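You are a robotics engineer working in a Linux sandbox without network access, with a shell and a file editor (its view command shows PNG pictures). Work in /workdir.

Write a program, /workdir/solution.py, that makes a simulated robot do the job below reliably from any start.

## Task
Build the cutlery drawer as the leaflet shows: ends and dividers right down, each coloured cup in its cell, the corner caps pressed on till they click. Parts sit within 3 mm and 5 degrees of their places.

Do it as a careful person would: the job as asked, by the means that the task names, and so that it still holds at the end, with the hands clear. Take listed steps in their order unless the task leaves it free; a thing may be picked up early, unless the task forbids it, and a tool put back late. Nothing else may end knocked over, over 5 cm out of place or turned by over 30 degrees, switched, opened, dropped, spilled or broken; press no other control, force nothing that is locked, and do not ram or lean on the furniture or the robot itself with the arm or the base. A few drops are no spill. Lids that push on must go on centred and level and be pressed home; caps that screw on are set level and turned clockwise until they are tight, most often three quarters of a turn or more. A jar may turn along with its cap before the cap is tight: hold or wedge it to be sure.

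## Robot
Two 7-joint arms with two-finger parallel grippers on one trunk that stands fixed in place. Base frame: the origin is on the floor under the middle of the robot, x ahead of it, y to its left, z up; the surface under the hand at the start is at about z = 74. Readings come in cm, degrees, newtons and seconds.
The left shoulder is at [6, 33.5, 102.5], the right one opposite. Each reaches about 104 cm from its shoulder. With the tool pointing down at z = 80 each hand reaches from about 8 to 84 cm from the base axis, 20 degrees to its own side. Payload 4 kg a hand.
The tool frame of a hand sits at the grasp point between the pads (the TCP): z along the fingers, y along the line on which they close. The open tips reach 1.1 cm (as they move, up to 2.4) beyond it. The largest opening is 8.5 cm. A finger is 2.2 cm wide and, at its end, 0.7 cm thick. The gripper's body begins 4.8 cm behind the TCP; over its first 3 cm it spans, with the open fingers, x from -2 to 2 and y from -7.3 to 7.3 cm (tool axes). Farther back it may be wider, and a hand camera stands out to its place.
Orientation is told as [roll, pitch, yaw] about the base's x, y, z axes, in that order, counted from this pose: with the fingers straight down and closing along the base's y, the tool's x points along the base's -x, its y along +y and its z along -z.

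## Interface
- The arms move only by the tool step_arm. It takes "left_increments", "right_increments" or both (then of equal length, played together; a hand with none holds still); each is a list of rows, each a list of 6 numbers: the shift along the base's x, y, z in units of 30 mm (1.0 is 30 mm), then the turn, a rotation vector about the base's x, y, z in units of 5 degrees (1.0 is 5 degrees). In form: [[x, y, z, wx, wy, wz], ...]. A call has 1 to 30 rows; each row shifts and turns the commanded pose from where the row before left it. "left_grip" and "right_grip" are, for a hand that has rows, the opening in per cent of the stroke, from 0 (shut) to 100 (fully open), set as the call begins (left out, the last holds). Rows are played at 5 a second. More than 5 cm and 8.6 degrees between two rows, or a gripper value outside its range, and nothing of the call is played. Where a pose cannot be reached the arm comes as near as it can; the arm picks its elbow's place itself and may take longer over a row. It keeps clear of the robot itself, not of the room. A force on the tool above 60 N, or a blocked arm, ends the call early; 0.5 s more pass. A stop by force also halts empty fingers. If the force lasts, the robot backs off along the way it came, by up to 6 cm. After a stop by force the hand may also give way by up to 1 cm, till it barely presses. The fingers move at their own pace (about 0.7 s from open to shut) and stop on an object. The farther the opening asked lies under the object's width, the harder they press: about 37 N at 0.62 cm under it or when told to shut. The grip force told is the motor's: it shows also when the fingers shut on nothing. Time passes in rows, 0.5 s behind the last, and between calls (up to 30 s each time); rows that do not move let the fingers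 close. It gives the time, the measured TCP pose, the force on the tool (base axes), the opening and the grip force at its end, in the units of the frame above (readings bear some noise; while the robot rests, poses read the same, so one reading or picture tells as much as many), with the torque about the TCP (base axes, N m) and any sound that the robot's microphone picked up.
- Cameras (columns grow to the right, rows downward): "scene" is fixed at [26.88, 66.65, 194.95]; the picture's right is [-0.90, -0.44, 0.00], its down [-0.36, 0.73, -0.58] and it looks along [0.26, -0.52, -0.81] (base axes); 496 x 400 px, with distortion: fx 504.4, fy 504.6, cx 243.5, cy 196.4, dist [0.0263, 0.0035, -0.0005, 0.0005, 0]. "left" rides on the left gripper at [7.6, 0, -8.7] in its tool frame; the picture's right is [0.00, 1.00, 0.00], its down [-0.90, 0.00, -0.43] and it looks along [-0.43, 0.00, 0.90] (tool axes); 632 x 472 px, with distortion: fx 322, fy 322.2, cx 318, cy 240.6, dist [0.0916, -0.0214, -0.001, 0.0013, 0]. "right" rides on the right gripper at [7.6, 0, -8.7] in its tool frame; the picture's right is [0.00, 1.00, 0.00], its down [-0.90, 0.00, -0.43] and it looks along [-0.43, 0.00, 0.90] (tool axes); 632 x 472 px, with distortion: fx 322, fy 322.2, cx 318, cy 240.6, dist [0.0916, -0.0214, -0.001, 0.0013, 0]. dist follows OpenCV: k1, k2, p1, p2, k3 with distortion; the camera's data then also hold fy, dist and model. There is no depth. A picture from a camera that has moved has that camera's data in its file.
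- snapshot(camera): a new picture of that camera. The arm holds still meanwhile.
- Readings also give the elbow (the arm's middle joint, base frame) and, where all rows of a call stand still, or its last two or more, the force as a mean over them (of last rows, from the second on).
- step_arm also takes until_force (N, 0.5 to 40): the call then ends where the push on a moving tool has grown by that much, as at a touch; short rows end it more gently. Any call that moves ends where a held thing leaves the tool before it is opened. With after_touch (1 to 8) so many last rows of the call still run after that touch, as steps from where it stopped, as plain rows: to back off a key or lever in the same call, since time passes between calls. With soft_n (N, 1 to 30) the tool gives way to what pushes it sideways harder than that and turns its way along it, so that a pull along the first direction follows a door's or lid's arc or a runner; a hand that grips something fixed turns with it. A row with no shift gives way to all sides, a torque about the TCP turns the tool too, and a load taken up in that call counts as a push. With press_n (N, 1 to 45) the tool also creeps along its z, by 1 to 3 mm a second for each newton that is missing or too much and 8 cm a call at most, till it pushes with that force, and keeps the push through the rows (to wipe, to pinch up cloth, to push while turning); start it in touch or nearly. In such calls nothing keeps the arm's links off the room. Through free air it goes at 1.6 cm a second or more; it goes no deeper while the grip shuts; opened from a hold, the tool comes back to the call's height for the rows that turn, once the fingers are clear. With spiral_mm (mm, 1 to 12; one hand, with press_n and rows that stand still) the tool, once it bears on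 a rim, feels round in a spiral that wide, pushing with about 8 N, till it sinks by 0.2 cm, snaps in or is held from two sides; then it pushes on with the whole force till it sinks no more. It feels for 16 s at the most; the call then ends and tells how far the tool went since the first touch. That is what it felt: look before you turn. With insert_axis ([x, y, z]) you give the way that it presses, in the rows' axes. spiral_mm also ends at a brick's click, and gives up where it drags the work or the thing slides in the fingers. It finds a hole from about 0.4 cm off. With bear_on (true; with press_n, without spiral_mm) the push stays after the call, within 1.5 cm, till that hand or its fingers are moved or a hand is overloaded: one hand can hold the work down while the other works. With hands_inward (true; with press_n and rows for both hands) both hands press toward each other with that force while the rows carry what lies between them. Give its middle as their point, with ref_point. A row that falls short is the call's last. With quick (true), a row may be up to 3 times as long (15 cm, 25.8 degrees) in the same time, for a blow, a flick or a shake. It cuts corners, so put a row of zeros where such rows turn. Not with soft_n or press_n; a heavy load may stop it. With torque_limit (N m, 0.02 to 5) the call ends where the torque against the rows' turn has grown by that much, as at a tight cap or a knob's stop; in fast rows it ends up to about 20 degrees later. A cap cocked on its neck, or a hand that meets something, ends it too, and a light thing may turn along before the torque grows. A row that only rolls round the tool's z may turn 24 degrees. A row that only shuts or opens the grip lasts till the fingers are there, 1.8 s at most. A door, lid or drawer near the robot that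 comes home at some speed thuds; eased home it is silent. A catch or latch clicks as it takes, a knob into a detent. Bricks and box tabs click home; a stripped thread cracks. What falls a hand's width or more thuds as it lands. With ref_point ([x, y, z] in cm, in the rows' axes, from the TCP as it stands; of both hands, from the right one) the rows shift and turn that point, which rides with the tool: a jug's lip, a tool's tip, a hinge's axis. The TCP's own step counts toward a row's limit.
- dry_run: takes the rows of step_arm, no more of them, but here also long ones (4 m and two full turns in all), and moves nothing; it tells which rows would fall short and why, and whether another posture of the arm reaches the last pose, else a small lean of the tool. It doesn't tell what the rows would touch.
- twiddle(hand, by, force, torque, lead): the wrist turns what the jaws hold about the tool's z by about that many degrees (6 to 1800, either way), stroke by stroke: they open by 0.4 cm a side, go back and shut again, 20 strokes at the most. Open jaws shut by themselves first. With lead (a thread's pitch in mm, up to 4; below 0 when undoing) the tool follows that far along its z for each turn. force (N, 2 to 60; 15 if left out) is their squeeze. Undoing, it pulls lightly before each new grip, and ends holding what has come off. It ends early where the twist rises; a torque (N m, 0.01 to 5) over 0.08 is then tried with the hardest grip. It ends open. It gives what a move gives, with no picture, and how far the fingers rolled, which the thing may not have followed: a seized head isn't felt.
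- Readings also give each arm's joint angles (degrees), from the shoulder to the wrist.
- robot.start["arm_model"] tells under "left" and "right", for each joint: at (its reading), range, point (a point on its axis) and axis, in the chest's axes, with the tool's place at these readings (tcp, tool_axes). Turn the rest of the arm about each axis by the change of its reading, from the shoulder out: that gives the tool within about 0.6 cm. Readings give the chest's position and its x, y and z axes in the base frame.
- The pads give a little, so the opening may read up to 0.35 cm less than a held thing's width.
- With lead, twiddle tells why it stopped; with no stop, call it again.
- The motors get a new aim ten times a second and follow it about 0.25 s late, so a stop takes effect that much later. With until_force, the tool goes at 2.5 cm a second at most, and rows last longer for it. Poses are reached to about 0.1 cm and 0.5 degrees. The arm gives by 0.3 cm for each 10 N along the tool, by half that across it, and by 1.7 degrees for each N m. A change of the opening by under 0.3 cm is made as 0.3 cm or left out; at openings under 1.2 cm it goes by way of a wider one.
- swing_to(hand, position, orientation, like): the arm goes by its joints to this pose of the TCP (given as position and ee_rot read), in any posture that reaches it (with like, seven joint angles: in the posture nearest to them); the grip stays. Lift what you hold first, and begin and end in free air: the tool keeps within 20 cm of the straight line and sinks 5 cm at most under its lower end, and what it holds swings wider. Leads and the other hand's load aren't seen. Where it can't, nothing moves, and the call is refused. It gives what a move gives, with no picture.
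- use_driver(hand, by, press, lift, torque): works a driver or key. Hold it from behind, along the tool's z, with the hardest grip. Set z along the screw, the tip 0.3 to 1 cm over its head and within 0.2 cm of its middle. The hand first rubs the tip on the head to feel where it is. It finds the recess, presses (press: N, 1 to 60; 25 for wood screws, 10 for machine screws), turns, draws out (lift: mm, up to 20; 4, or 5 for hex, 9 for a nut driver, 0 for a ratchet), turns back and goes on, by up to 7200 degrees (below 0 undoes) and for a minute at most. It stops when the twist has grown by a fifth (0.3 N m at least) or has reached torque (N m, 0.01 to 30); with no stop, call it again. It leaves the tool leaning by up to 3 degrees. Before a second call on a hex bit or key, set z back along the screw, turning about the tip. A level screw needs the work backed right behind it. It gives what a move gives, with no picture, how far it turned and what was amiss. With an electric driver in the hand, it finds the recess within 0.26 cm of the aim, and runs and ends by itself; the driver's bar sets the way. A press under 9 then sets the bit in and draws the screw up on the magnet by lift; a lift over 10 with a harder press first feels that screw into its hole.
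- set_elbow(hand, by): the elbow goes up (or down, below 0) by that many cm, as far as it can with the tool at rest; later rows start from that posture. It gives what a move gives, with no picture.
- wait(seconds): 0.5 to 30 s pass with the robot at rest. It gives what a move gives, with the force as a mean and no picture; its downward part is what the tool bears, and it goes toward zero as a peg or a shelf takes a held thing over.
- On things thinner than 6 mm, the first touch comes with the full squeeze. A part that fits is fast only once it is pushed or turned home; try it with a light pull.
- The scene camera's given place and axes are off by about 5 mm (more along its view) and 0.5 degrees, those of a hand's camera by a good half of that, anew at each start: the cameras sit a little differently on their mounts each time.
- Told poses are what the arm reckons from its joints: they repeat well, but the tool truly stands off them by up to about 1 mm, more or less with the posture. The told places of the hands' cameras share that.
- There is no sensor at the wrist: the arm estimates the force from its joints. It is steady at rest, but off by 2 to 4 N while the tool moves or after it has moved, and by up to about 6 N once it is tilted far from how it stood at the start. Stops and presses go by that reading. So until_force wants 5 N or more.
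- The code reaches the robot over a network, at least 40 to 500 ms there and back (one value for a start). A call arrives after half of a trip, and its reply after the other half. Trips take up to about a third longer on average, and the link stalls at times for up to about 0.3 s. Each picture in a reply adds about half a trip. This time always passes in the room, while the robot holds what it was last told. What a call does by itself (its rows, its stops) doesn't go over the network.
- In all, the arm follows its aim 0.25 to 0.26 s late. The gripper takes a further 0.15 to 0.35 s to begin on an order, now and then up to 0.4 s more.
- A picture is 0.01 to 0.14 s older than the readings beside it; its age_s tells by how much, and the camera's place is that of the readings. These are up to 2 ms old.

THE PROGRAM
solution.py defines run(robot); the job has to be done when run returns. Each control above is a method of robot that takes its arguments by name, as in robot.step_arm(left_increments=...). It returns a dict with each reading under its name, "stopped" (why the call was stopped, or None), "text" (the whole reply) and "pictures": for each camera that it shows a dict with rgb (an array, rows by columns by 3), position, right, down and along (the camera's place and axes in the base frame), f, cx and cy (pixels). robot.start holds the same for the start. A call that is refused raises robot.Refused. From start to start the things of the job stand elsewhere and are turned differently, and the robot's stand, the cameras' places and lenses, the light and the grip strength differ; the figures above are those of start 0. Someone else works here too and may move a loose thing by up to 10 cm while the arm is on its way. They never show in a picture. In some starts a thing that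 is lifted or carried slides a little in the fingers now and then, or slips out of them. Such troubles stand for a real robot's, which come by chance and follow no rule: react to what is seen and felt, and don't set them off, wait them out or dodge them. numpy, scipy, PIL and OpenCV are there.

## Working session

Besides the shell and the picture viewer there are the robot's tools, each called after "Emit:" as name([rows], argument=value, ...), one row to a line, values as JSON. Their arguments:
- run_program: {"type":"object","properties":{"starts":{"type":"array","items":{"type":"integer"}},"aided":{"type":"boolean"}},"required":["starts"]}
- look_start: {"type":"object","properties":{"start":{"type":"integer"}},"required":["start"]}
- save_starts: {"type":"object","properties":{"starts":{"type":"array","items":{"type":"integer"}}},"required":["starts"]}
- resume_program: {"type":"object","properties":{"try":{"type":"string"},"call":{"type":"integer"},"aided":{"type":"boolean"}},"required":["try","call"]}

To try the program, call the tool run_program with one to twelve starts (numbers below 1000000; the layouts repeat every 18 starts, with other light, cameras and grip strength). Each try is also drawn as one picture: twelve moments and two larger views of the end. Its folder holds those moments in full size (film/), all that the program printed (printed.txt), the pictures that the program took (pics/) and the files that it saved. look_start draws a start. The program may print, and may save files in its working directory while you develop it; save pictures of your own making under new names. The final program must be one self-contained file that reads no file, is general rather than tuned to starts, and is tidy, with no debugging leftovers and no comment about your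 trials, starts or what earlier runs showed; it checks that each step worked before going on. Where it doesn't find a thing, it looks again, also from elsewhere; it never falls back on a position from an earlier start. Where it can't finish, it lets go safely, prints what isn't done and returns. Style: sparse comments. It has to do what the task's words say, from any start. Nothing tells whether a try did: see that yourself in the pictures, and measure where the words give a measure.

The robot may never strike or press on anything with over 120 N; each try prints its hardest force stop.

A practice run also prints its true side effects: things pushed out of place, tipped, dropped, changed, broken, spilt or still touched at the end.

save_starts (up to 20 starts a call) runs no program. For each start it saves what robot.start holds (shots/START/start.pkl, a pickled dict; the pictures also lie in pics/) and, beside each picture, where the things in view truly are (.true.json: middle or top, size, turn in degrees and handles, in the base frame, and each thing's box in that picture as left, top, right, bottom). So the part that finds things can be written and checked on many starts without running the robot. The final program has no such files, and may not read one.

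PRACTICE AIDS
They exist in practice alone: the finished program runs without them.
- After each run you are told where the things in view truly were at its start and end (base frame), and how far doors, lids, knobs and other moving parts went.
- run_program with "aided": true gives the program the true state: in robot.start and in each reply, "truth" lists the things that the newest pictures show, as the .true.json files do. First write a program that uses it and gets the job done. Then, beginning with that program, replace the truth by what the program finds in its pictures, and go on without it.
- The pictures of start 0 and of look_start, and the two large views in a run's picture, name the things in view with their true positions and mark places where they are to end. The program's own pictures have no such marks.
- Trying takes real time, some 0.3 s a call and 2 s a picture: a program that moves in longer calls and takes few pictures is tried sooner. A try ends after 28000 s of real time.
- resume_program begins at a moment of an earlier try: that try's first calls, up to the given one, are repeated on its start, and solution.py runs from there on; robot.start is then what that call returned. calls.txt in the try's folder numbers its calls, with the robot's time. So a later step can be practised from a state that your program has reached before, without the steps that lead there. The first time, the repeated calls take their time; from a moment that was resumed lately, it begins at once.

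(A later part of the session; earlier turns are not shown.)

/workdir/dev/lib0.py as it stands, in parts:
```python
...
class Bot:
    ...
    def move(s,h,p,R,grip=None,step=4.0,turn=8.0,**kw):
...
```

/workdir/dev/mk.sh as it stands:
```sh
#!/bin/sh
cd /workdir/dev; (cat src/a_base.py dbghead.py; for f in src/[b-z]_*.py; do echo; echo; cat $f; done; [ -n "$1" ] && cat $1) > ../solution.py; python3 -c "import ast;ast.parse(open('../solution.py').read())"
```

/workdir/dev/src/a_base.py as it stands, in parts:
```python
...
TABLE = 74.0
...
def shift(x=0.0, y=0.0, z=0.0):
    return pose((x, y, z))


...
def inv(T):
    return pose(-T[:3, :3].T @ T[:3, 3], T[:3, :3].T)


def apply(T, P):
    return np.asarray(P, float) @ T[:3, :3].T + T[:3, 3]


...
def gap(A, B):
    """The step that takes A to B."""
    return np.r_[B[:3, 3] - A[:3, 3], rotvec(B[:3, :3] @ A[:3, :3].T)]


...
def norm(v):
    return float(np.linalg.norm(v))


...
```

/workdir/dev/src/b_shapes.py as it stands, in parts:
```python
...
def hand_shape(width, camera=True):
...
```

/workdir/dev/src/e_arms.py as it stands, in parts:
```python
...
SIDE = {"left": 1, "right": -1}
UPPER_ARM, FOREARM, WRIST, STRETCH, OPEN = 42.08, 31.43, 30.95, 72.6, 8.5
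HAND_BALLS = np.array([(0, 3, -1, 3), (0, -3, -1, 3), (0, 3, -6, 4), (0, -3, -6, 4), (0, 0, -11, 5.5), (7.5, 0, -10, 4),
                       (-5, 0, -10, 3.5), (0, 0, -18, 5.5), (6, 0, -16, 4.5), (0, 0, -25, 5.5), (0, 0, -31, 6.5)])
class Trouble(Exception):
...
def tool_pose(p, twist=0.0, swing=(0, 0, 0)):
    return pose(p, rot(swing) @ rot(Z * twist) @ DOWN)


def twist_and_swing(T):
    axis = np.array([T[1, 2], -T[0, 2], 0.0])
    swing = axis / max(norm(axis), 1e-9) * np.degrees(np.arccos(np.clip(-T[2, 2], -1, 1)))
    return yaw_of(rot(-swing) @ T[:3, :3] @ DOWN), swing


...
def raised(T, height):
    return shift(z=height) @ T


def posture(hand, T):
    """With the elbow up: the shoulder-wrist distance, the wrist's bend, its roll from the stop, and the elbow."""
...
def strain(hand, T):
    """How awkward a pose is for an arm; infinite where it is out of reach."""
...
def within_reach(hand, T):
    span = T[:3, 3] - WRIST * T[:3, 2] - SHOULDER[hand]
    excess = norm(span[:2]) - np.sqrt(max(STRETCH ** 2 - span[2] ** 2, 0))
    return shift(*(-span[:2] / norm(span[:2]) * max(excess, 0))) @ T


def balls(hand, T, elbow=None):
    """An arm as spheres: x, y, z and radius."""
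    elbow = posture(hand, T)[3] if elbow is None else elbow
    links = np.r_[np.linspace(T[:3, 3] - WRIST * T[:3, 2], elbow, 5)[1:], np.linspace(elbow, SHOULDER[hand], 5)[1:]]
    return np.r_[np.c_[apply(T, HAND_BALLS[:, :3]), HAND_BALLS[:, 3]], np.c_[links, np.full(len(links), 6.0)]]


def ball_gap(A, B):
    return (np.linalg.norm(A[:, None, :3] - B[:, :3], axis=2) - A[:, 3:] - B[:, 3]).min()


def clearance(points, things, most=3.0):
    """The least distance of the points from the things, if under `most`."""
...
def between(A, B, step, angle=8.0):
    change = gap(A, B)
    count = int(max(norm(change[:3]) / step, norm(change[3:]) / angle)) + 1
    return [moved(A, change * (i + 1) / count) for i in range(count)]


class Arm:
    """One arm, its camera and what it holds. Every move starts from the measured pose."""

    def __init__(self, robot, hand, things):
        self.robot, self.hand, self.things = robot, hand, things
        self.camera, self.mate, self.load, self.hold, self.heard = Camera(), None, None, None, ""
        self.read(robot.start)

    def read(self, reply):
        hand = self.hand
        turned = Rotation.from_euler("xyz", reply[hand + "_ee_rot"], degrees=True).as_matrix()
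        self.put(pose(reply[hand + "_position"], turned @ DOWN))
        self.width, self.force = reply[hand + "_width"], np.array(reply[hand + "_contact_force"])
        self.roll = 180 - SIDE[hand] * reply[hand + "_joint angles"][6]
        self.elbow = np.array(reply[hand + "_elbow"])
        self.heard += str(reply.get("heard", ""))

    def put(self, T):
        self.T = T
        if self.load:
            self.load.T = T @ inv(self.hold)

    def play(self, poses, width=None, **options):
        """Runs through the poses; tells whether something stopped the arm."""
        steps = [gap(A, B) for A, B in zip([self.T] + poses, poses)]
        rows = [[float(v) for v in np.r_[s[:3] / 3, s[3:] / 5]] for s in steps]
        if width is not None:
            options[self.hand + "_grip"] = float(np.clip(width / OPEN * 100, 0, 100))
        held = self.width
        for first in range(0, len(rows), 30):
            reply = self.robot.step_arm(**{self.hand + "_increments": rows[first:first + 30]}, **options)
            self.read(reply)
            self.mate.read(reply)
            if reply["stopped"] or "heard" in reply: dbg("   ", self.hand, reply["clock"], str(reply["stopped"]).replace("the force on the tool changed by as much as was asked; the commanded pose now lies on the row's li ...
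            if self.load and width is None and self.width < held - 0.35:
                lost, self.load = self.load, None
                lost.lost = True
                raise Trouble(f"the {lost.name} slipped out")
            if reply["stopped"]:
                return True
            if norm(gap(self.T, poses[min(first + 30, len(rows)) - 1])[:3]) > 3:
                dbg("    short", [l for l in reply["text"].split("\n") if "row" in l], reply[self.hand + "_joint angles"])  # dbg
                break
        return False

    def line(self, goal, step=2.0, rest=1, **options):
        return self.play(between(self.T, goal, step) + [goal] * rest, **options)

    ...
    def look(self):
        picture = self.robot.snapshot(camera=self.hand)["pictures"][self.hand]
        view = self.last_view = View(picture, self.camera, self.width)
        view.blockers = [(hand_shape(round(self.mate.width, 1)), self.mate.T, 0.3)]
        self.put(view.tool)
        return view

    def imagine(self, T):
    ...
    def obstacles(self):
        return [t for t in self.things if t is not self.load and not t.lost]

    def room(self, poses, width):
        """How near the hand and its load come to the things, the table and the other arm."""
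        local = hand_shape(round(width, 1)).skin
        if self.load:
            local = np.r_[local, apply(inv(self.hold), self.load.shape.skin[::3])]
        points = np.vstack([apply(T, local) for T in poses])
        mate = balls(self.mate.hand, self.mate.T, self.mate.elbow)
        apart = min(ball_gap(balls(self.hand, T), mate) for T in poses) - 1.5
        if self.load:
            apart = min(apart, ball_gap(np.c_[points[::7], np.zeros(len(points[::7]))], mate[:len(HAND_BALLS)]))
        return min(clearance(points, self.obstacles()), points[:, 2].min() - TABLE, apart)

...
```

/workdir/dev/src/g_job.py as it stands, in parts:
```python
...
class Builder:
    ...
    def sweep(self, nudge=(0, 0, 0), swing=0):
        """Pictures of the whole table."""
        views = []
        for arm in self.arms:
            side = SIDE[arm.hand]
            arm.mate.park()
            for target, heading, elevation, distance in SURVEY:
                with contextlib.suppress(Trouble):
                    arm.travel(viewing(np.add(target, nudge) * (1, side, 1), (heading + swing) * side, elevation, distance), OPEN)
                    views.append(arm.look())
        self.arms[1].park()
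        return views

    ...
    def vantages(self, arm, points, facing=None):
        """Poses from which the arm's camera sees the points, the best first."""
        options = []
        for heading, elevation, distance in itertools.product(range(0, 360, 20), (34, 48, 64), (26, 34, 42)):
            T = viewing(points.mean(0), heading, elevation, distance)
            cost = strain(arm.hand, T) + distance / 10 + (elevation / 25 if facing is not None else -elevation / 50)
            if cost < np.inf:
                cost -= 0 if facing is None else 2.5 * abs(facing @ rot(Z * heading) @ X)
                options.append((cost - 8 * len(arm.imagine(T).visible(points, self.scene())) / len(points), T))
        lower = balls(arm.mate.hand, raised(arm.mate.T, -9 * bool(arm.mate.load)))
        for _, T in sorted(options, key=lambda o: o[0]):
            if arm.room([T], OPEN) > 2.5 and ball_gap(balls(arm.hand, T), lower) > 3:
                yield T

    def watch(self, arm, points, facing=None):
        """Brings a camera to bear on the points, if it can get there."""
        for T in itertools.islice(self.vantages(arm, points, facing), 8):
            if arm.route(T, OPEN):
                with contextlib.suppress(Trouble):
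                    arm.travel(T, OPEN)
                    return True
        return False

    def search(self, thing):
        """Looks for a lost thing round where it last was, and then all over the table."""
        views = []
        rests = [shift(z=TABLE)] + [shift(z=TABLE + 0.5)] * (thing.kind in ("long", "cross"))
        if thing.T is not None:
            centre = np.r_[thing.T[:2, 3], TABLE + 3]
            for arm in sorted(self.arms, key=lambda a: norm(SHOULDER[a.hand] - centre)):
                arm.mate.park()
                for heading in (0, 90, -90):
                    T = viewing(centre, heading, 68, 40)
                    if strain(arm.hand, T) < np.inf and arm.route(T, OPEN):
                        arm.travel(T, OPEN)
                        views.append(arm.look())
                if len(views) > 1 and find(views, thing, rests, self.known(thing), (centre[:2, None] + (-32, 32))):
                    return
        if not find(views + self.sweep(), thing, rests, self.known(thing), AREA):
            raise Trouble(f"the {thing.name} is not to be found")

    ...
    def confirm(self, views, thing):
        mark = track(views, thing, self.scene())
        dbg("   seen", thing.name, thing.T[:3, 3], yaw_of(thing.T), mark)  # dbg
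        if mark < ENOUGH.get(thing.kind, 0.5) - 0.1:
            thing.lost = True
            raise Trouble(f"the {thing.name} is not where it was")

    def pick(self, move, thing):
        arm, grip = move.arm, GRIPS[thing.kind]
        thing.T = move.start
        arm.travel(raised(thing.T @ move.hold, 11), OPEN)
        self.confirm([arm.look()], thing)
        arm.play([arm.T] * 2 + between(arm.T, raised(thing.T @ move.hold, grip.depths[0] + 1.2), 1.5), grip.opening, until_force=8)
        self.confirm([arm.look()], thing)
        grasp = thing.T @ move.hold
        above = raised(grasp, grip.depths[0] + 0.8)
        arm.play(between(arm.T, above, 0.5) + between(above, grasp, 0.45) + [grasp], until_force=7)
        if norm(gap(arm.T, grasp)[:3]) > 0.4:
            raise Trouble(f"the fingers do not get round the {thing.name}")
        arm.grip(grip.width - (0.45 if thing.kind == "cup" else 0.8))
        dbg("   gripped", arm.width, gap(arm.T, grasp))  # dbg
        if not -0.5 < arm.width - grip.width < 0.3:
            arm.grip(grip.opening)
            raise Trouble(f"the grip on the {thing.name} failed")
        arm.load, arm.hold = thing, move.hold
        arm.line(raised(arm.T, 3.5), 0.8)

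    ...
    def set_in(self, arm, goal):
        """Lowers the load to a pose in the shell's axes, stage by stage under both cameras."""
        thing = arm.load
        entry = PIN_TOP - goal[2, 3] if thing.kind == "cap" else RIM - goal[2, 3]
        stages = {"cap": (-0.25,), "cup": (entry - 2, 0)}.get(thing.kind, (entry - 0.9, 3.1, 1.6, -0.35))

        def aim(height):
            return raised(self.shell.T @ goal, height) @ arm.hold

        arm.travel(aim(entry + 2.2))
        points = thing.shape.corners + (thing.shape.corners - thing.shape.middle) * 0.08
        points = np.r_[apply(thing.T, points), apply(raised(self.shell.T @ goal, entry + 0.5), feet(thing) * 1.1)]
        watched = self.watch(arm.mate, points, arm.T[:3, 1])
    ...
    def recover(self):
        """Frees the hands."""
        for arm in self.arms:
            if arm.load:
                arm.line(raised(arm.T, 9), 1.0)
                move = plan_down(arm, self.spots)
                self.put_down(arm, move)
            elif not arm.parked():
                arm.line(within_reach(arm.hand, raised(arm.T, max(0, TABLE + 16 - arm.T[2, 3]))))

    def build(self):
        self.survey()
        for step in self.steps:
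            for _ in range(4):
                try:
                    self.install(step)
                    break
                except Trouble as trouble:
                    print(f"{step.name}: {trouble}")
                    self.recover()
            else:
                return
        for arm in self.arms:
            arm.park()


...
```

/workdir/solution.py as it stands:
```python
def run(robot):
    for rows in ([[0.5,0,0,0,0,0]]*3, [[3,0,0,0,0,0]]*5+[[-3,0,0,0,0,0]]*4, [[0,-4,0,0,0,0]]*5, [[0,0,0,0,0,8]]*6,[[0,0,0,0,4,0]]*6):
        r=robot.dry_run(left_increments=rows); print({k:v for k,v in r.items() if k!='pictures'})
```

```bash
cd /workdir/dev; python3 - <<'E'
s=open('src/e_arms.py').read()
a=s.index('    def room(self'); 
s=s[:a]+'''    def apart(self, poses):
        """How near the arm and its load come to the other arm."""
        mate = balls(self.mate.hand, self.mate.T, self.mate.elbow)
        load = apply(inv(self.hold), self.load.shape.skin[::20]) if self.load else np.zeros((1, 3))
        return min(ball_gap(np.r_[balls(self.hand, T), np.c_[apply(T, load), np.zeros(len(load))]], mate) for T in poses)

    def room(self, poses, width):
        """How near the hand and its load come to the things and the table."""
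        local = hand_shape(round(width, 1)).skin
        if self.load:
            local = np.r_[local, apply(inv(self.hold), self.load.shape.skin[::3])]
        points = np.vstack([apply(T, local) for T in poses])
        return min(clearance(points, self.obstacles()), points[:, 2].min() - TABLE)

    def can_follow(self, poses):
        some = poses[::-1][::len(poses) // 30 + 1][::-1]
        try:
            return "short" not in self.robot.dry_run(**{self.hand + "_increments": rows_of([self.T] + some)})["text"]
        except self.robot.Refused:
            return False

    def route(self, goal, width):
        """Up, across and down, as low as is safe, with the wrist turning the way its stop allows."""
        (twist, swing), (last_twist, last_swing) = twist_and_swing(self.T), twist_and_swing(goal)
        spin = last_twist - twist
        spin += 360 * round((posture(self.hand, goal)[2] - self.roll - spin) / 360)
        start, end = self.T[:3, 3], goal[:3, 3]
        near_ends = min(self.room([self.T], width), self.room([goal], width), 1.2) - 0.3
        near_mate = min(self.apart([self.T]) - 0.3, 3)
        for lift, inward, upright in ((0, 0, 0), (3, 0, 0), (3, 0, 1), (7, 0, 0), (3, 10, 0), (7, 8, 1), (12, 0, 0), (8, 10, 0),
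                                      (12, 0, 1), (18, 0, 0), (14, 12, 1), (8, 22, 0), (8, 22, 1), (24, 8, 0), (20, 20, 1)):
            ends = np.array([start, end])
            ends[:, 2] = np.maximum(ends[:, 2], min(start[2], end[2]) + lift) if lift < 4 else max(start[2], end[2]) + lift - 3
            turning = abs(spin) + (norm(swing) + norm(last_swing) if upright else norm(last_swing - swing))
            count = int(max((norm(ends[1] - ends[0]) + 2 * inward) / 4, turning / 8)) + 1
            across = [tool_pose(ends[0] + (ends[1] - ends[0]) * s - X * inward * np.sin(np.pi * s), twist + spin * s,
                                (swing + (last_swing - swing) * s) * (1 - upright * np.sin(np.pi * s)))
                      for s in np.linspace(0, 1, count + 1)]
            across = [within_reach(self.hand, T) for T in across]
            up, down = between(self.T, across[0], 3), between(across[-1], goal, 3)
            if (self.apart(up + across + down) > near_mate and self.room(up + down, width) > near_ends
                    and self.room(across[1:-1] or across, width) > min(2.0, near_ends + 2 * lift)):
                smooth = [T for A, B in zip(across, across[1:]) for T in between(A, B, 4.8, 8.5)]
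                path = up + up[-1:] * (lift > 0) + smooth + [across[-1]] * (lift > 0) + down
                if self.can_follow(path):
                    return path
                dbg("    cannot follow", self.hand, lift, inward, upright)  # dbg
        return None

    def follow(self, path, width=None):
        """Goes along a route; tells whether the hand got there."""
        stopped = self.play(path, width)
        if stopped and not self.load:
            self.line(self.T @ shift(z=-2))
        miss = gap(self.T, path[-1])
        if norm(miss[:3]) > 1.0 or norm(miss[3:]) > 3: dbg("    travel miss", self.hand, miss, self.roll, posture(self.hand, path[-1])[:3])  # dbg
        return not stopped and norm(miss[:3]) < 1.0 and norm(miss[3:]) < 3

    def travel(self, goal, width=None):
        for _ in range(3):
            path = self.route(goal, max(self.width, width or 0))
            if path and self.follow(path, width):
                return
            if not path and not self.mate.load and not self.mate.parked():
                self.mate.park()
            elif not path and not self.parked() and not self.load:
                self.park()
            elif not path:
                break
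        raise Trouble(f"the {self.hand} hand has no free way")

    def parked(self):
        return norm(self.T[:3, 3] - PARKING * (1, SIDE[self.hand], 1)) < 2

    def park(self):
        for _ in range(3):
            if not self.parked():
                goal = tool_pose(PARKING * (1, SIDE[self.hand], 1), 45 * SIDE[self.hand] + np.clip(self.roll, 70, 290))
                back = between(self.T, self.T @ shift(z=-6), 3)
                path = self.route(goal, self.width) or self.apart(back) > 1 and back
                if path:
                    self.follow(path)
'''
s=s.replace('''        steps = [gap(A, B) for A, B in zip([self.T] + poses, poses)]
        rows = [[float(v) for v in np.r_[s[:3] / 3, s[3:] / 5]] for s in steps]
''','''        rows = rows_of([self.T] + poses)
''')
s=s.replace('''class Arm:''','''def rows_of(poses):
    return [(gap(A, B) / (3, 3, 3, 5, 5, 5)).tolist() for A, B in zip(poses, poses[1:])]


class Arm:''')
s=s.replace('HAND_BALLS = ','PARKING = np.array([30, 58, 106])\nHAND_BALLS = ')
s=s.replace('''        self.put(view.tool)
''','''        self.put(view.tool)
        dump(self)  # dbg
''')
s=s.replace('''                break
        return False''','''                return True
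        return False''')
open('src/e_arms.py','w').write(s)

s=open('src/g_job.py').read()
s=s.replace('''            if arm.room([T], OPEN) > 2.5 and ball_gap(balls(arm.hand, T), lower) > 3:''','''            if min(arm.apart([T]), ball_gap(balls(arm.hand, T), lower)) > 4.5 and arm.room([T], OPEN) > 2.5:''')
s=s.replace('''            if arm.route(T, OPEN):
                with contextlib.suppress(Trouble):
                    arm.travel(T, OPEN)
                    return True
''','''            path = arm.route(T, OPEN)
            if path and arm.follow(path + [T], OPEN):
                dbg("   watch", points.mean(0) - arm.T[:3, 3])  # dbg
                return True
''')
s=s.replace('''                    if strain(arm.hand, T) < np.inf and arm.route(T, OPEN):
                        arm.travel(T, OPEN)
''','''                    path = strain(arm.hand, T) < np.inf and arm.route(T, OPEN)
                    if path and arm.follow(path + [T], OPEN):
''')
s=s.replace('''        thing.T = move.start
''','''        thing.T = move.start
        arm.mate.park()
''')
s=s.replace('''        stages = {"cap": (-0.25,), "cup": (entry - 2, 0)}.get(thing.kind, (entry - 0.9, 3.1, 1.6, -0.35))''','''        stages = {"cap": (-0.25,), "cup": (entry - 2, 0), "long": (entry - 0.9, 3.1, 1.6, -0.35)}.get(thing.kind, (entry - 0.9, 2.5, -0.35))''')
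s=s.replace('''        arm.line(raised(arm.T, 9), 1.0)
''','''        arm.mate.park()
                arm.line(within_reach(arm.hand, raised(arm.T, max(0, TABLE + 10 - arm.load.T[2, 3]))), 1.0, until_force=15)
''')
s=s.replace('''            elif not arm.parked():
                arm.line(within_reach(arm.hand, raised(arm.T, max(0, TABLE + 16 - arm.T[2, 3]))))
''','''        for arm in self.arms:
            arm.park()
''')
s=s.replace('dbg("   seen", thing.name','dbg("   seen", len(STATES) - 1, thing.name')
s=s.replace('''        arm.travel(raised(thing.T @ move.hold, 11), OPEN)''','''        arm.travel(raised(thing.T @ move.hold, 11), OPEN)''')
s=s.replace('''        for step in self.steps:
            for _ in range(4):''','''        for step in self.steps:
            for _ in range(4):
                checkpoint(self, step)  # dbg''')
open('src/g_job.py','w').write(s)
s=open('src/e_arms.py').read()
s=s.replace("if path and self.follow(path, width):","if path and self.follow(path + [goal], width):")
open('src/e_arms.py','w').write(s)
E
cat > dbghead.py <<'E'
import pickle, time
np.set_printoptions(precision=2, suppress=True, linewidth=200)
def dbg(*a): print(*[round(float(x), 2) if isinstance(x, (float, np.floating)) else x for x in a])
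DEBUG = False
STATES = []
MARKS = []
def freeze(things):
    sh = [t for t in things if t.kind == 'shell']
    return [dict(name=t.name, kind=t.kind, paint=t.paint, T=t.T, lost=t.lost, seat=t.seat, rider=bool(sh) and t in sh[0].riders) for t in things]
def dump(arm):
    STATES.append(dict(hand=arm.hand, things=freeze(arm.things), error=arm.camera.error, tone=arm.camera.table_tone, width=arm.width, mate=(arm.mate.T, arm.mate.width),
                       load=arm.things.index(arm.load) if arm.load else None, hold=arm.hold))
    pickle.dump((STATES, MARKS), open('state.pkl', 'wb'))
def checkpoint(b, step):
    MARKS.append(dict(step=[s is step for s in b.steps].index(True), things=freeze(b.things), cams=[(a.camera.error, a.camera.table_tone) for a in b.arms], spots=b.spots, clock=b.arms[0].clock))
    pickle.dump((STATES, MARKS), open('state.pkl', 'wb'))
    print('==', len(MARKS) - 1, step.name, 'clock', b.arms[0].clock, 'cpu', round(time.process_time()))
E
sed -i 's/^        self.heard += str(reply.get("heard", ""))/&\n        self.clock = reply["clock"]  # dbg/' src/e_arms.py
./mk.sh
```

```text
(no output)
```

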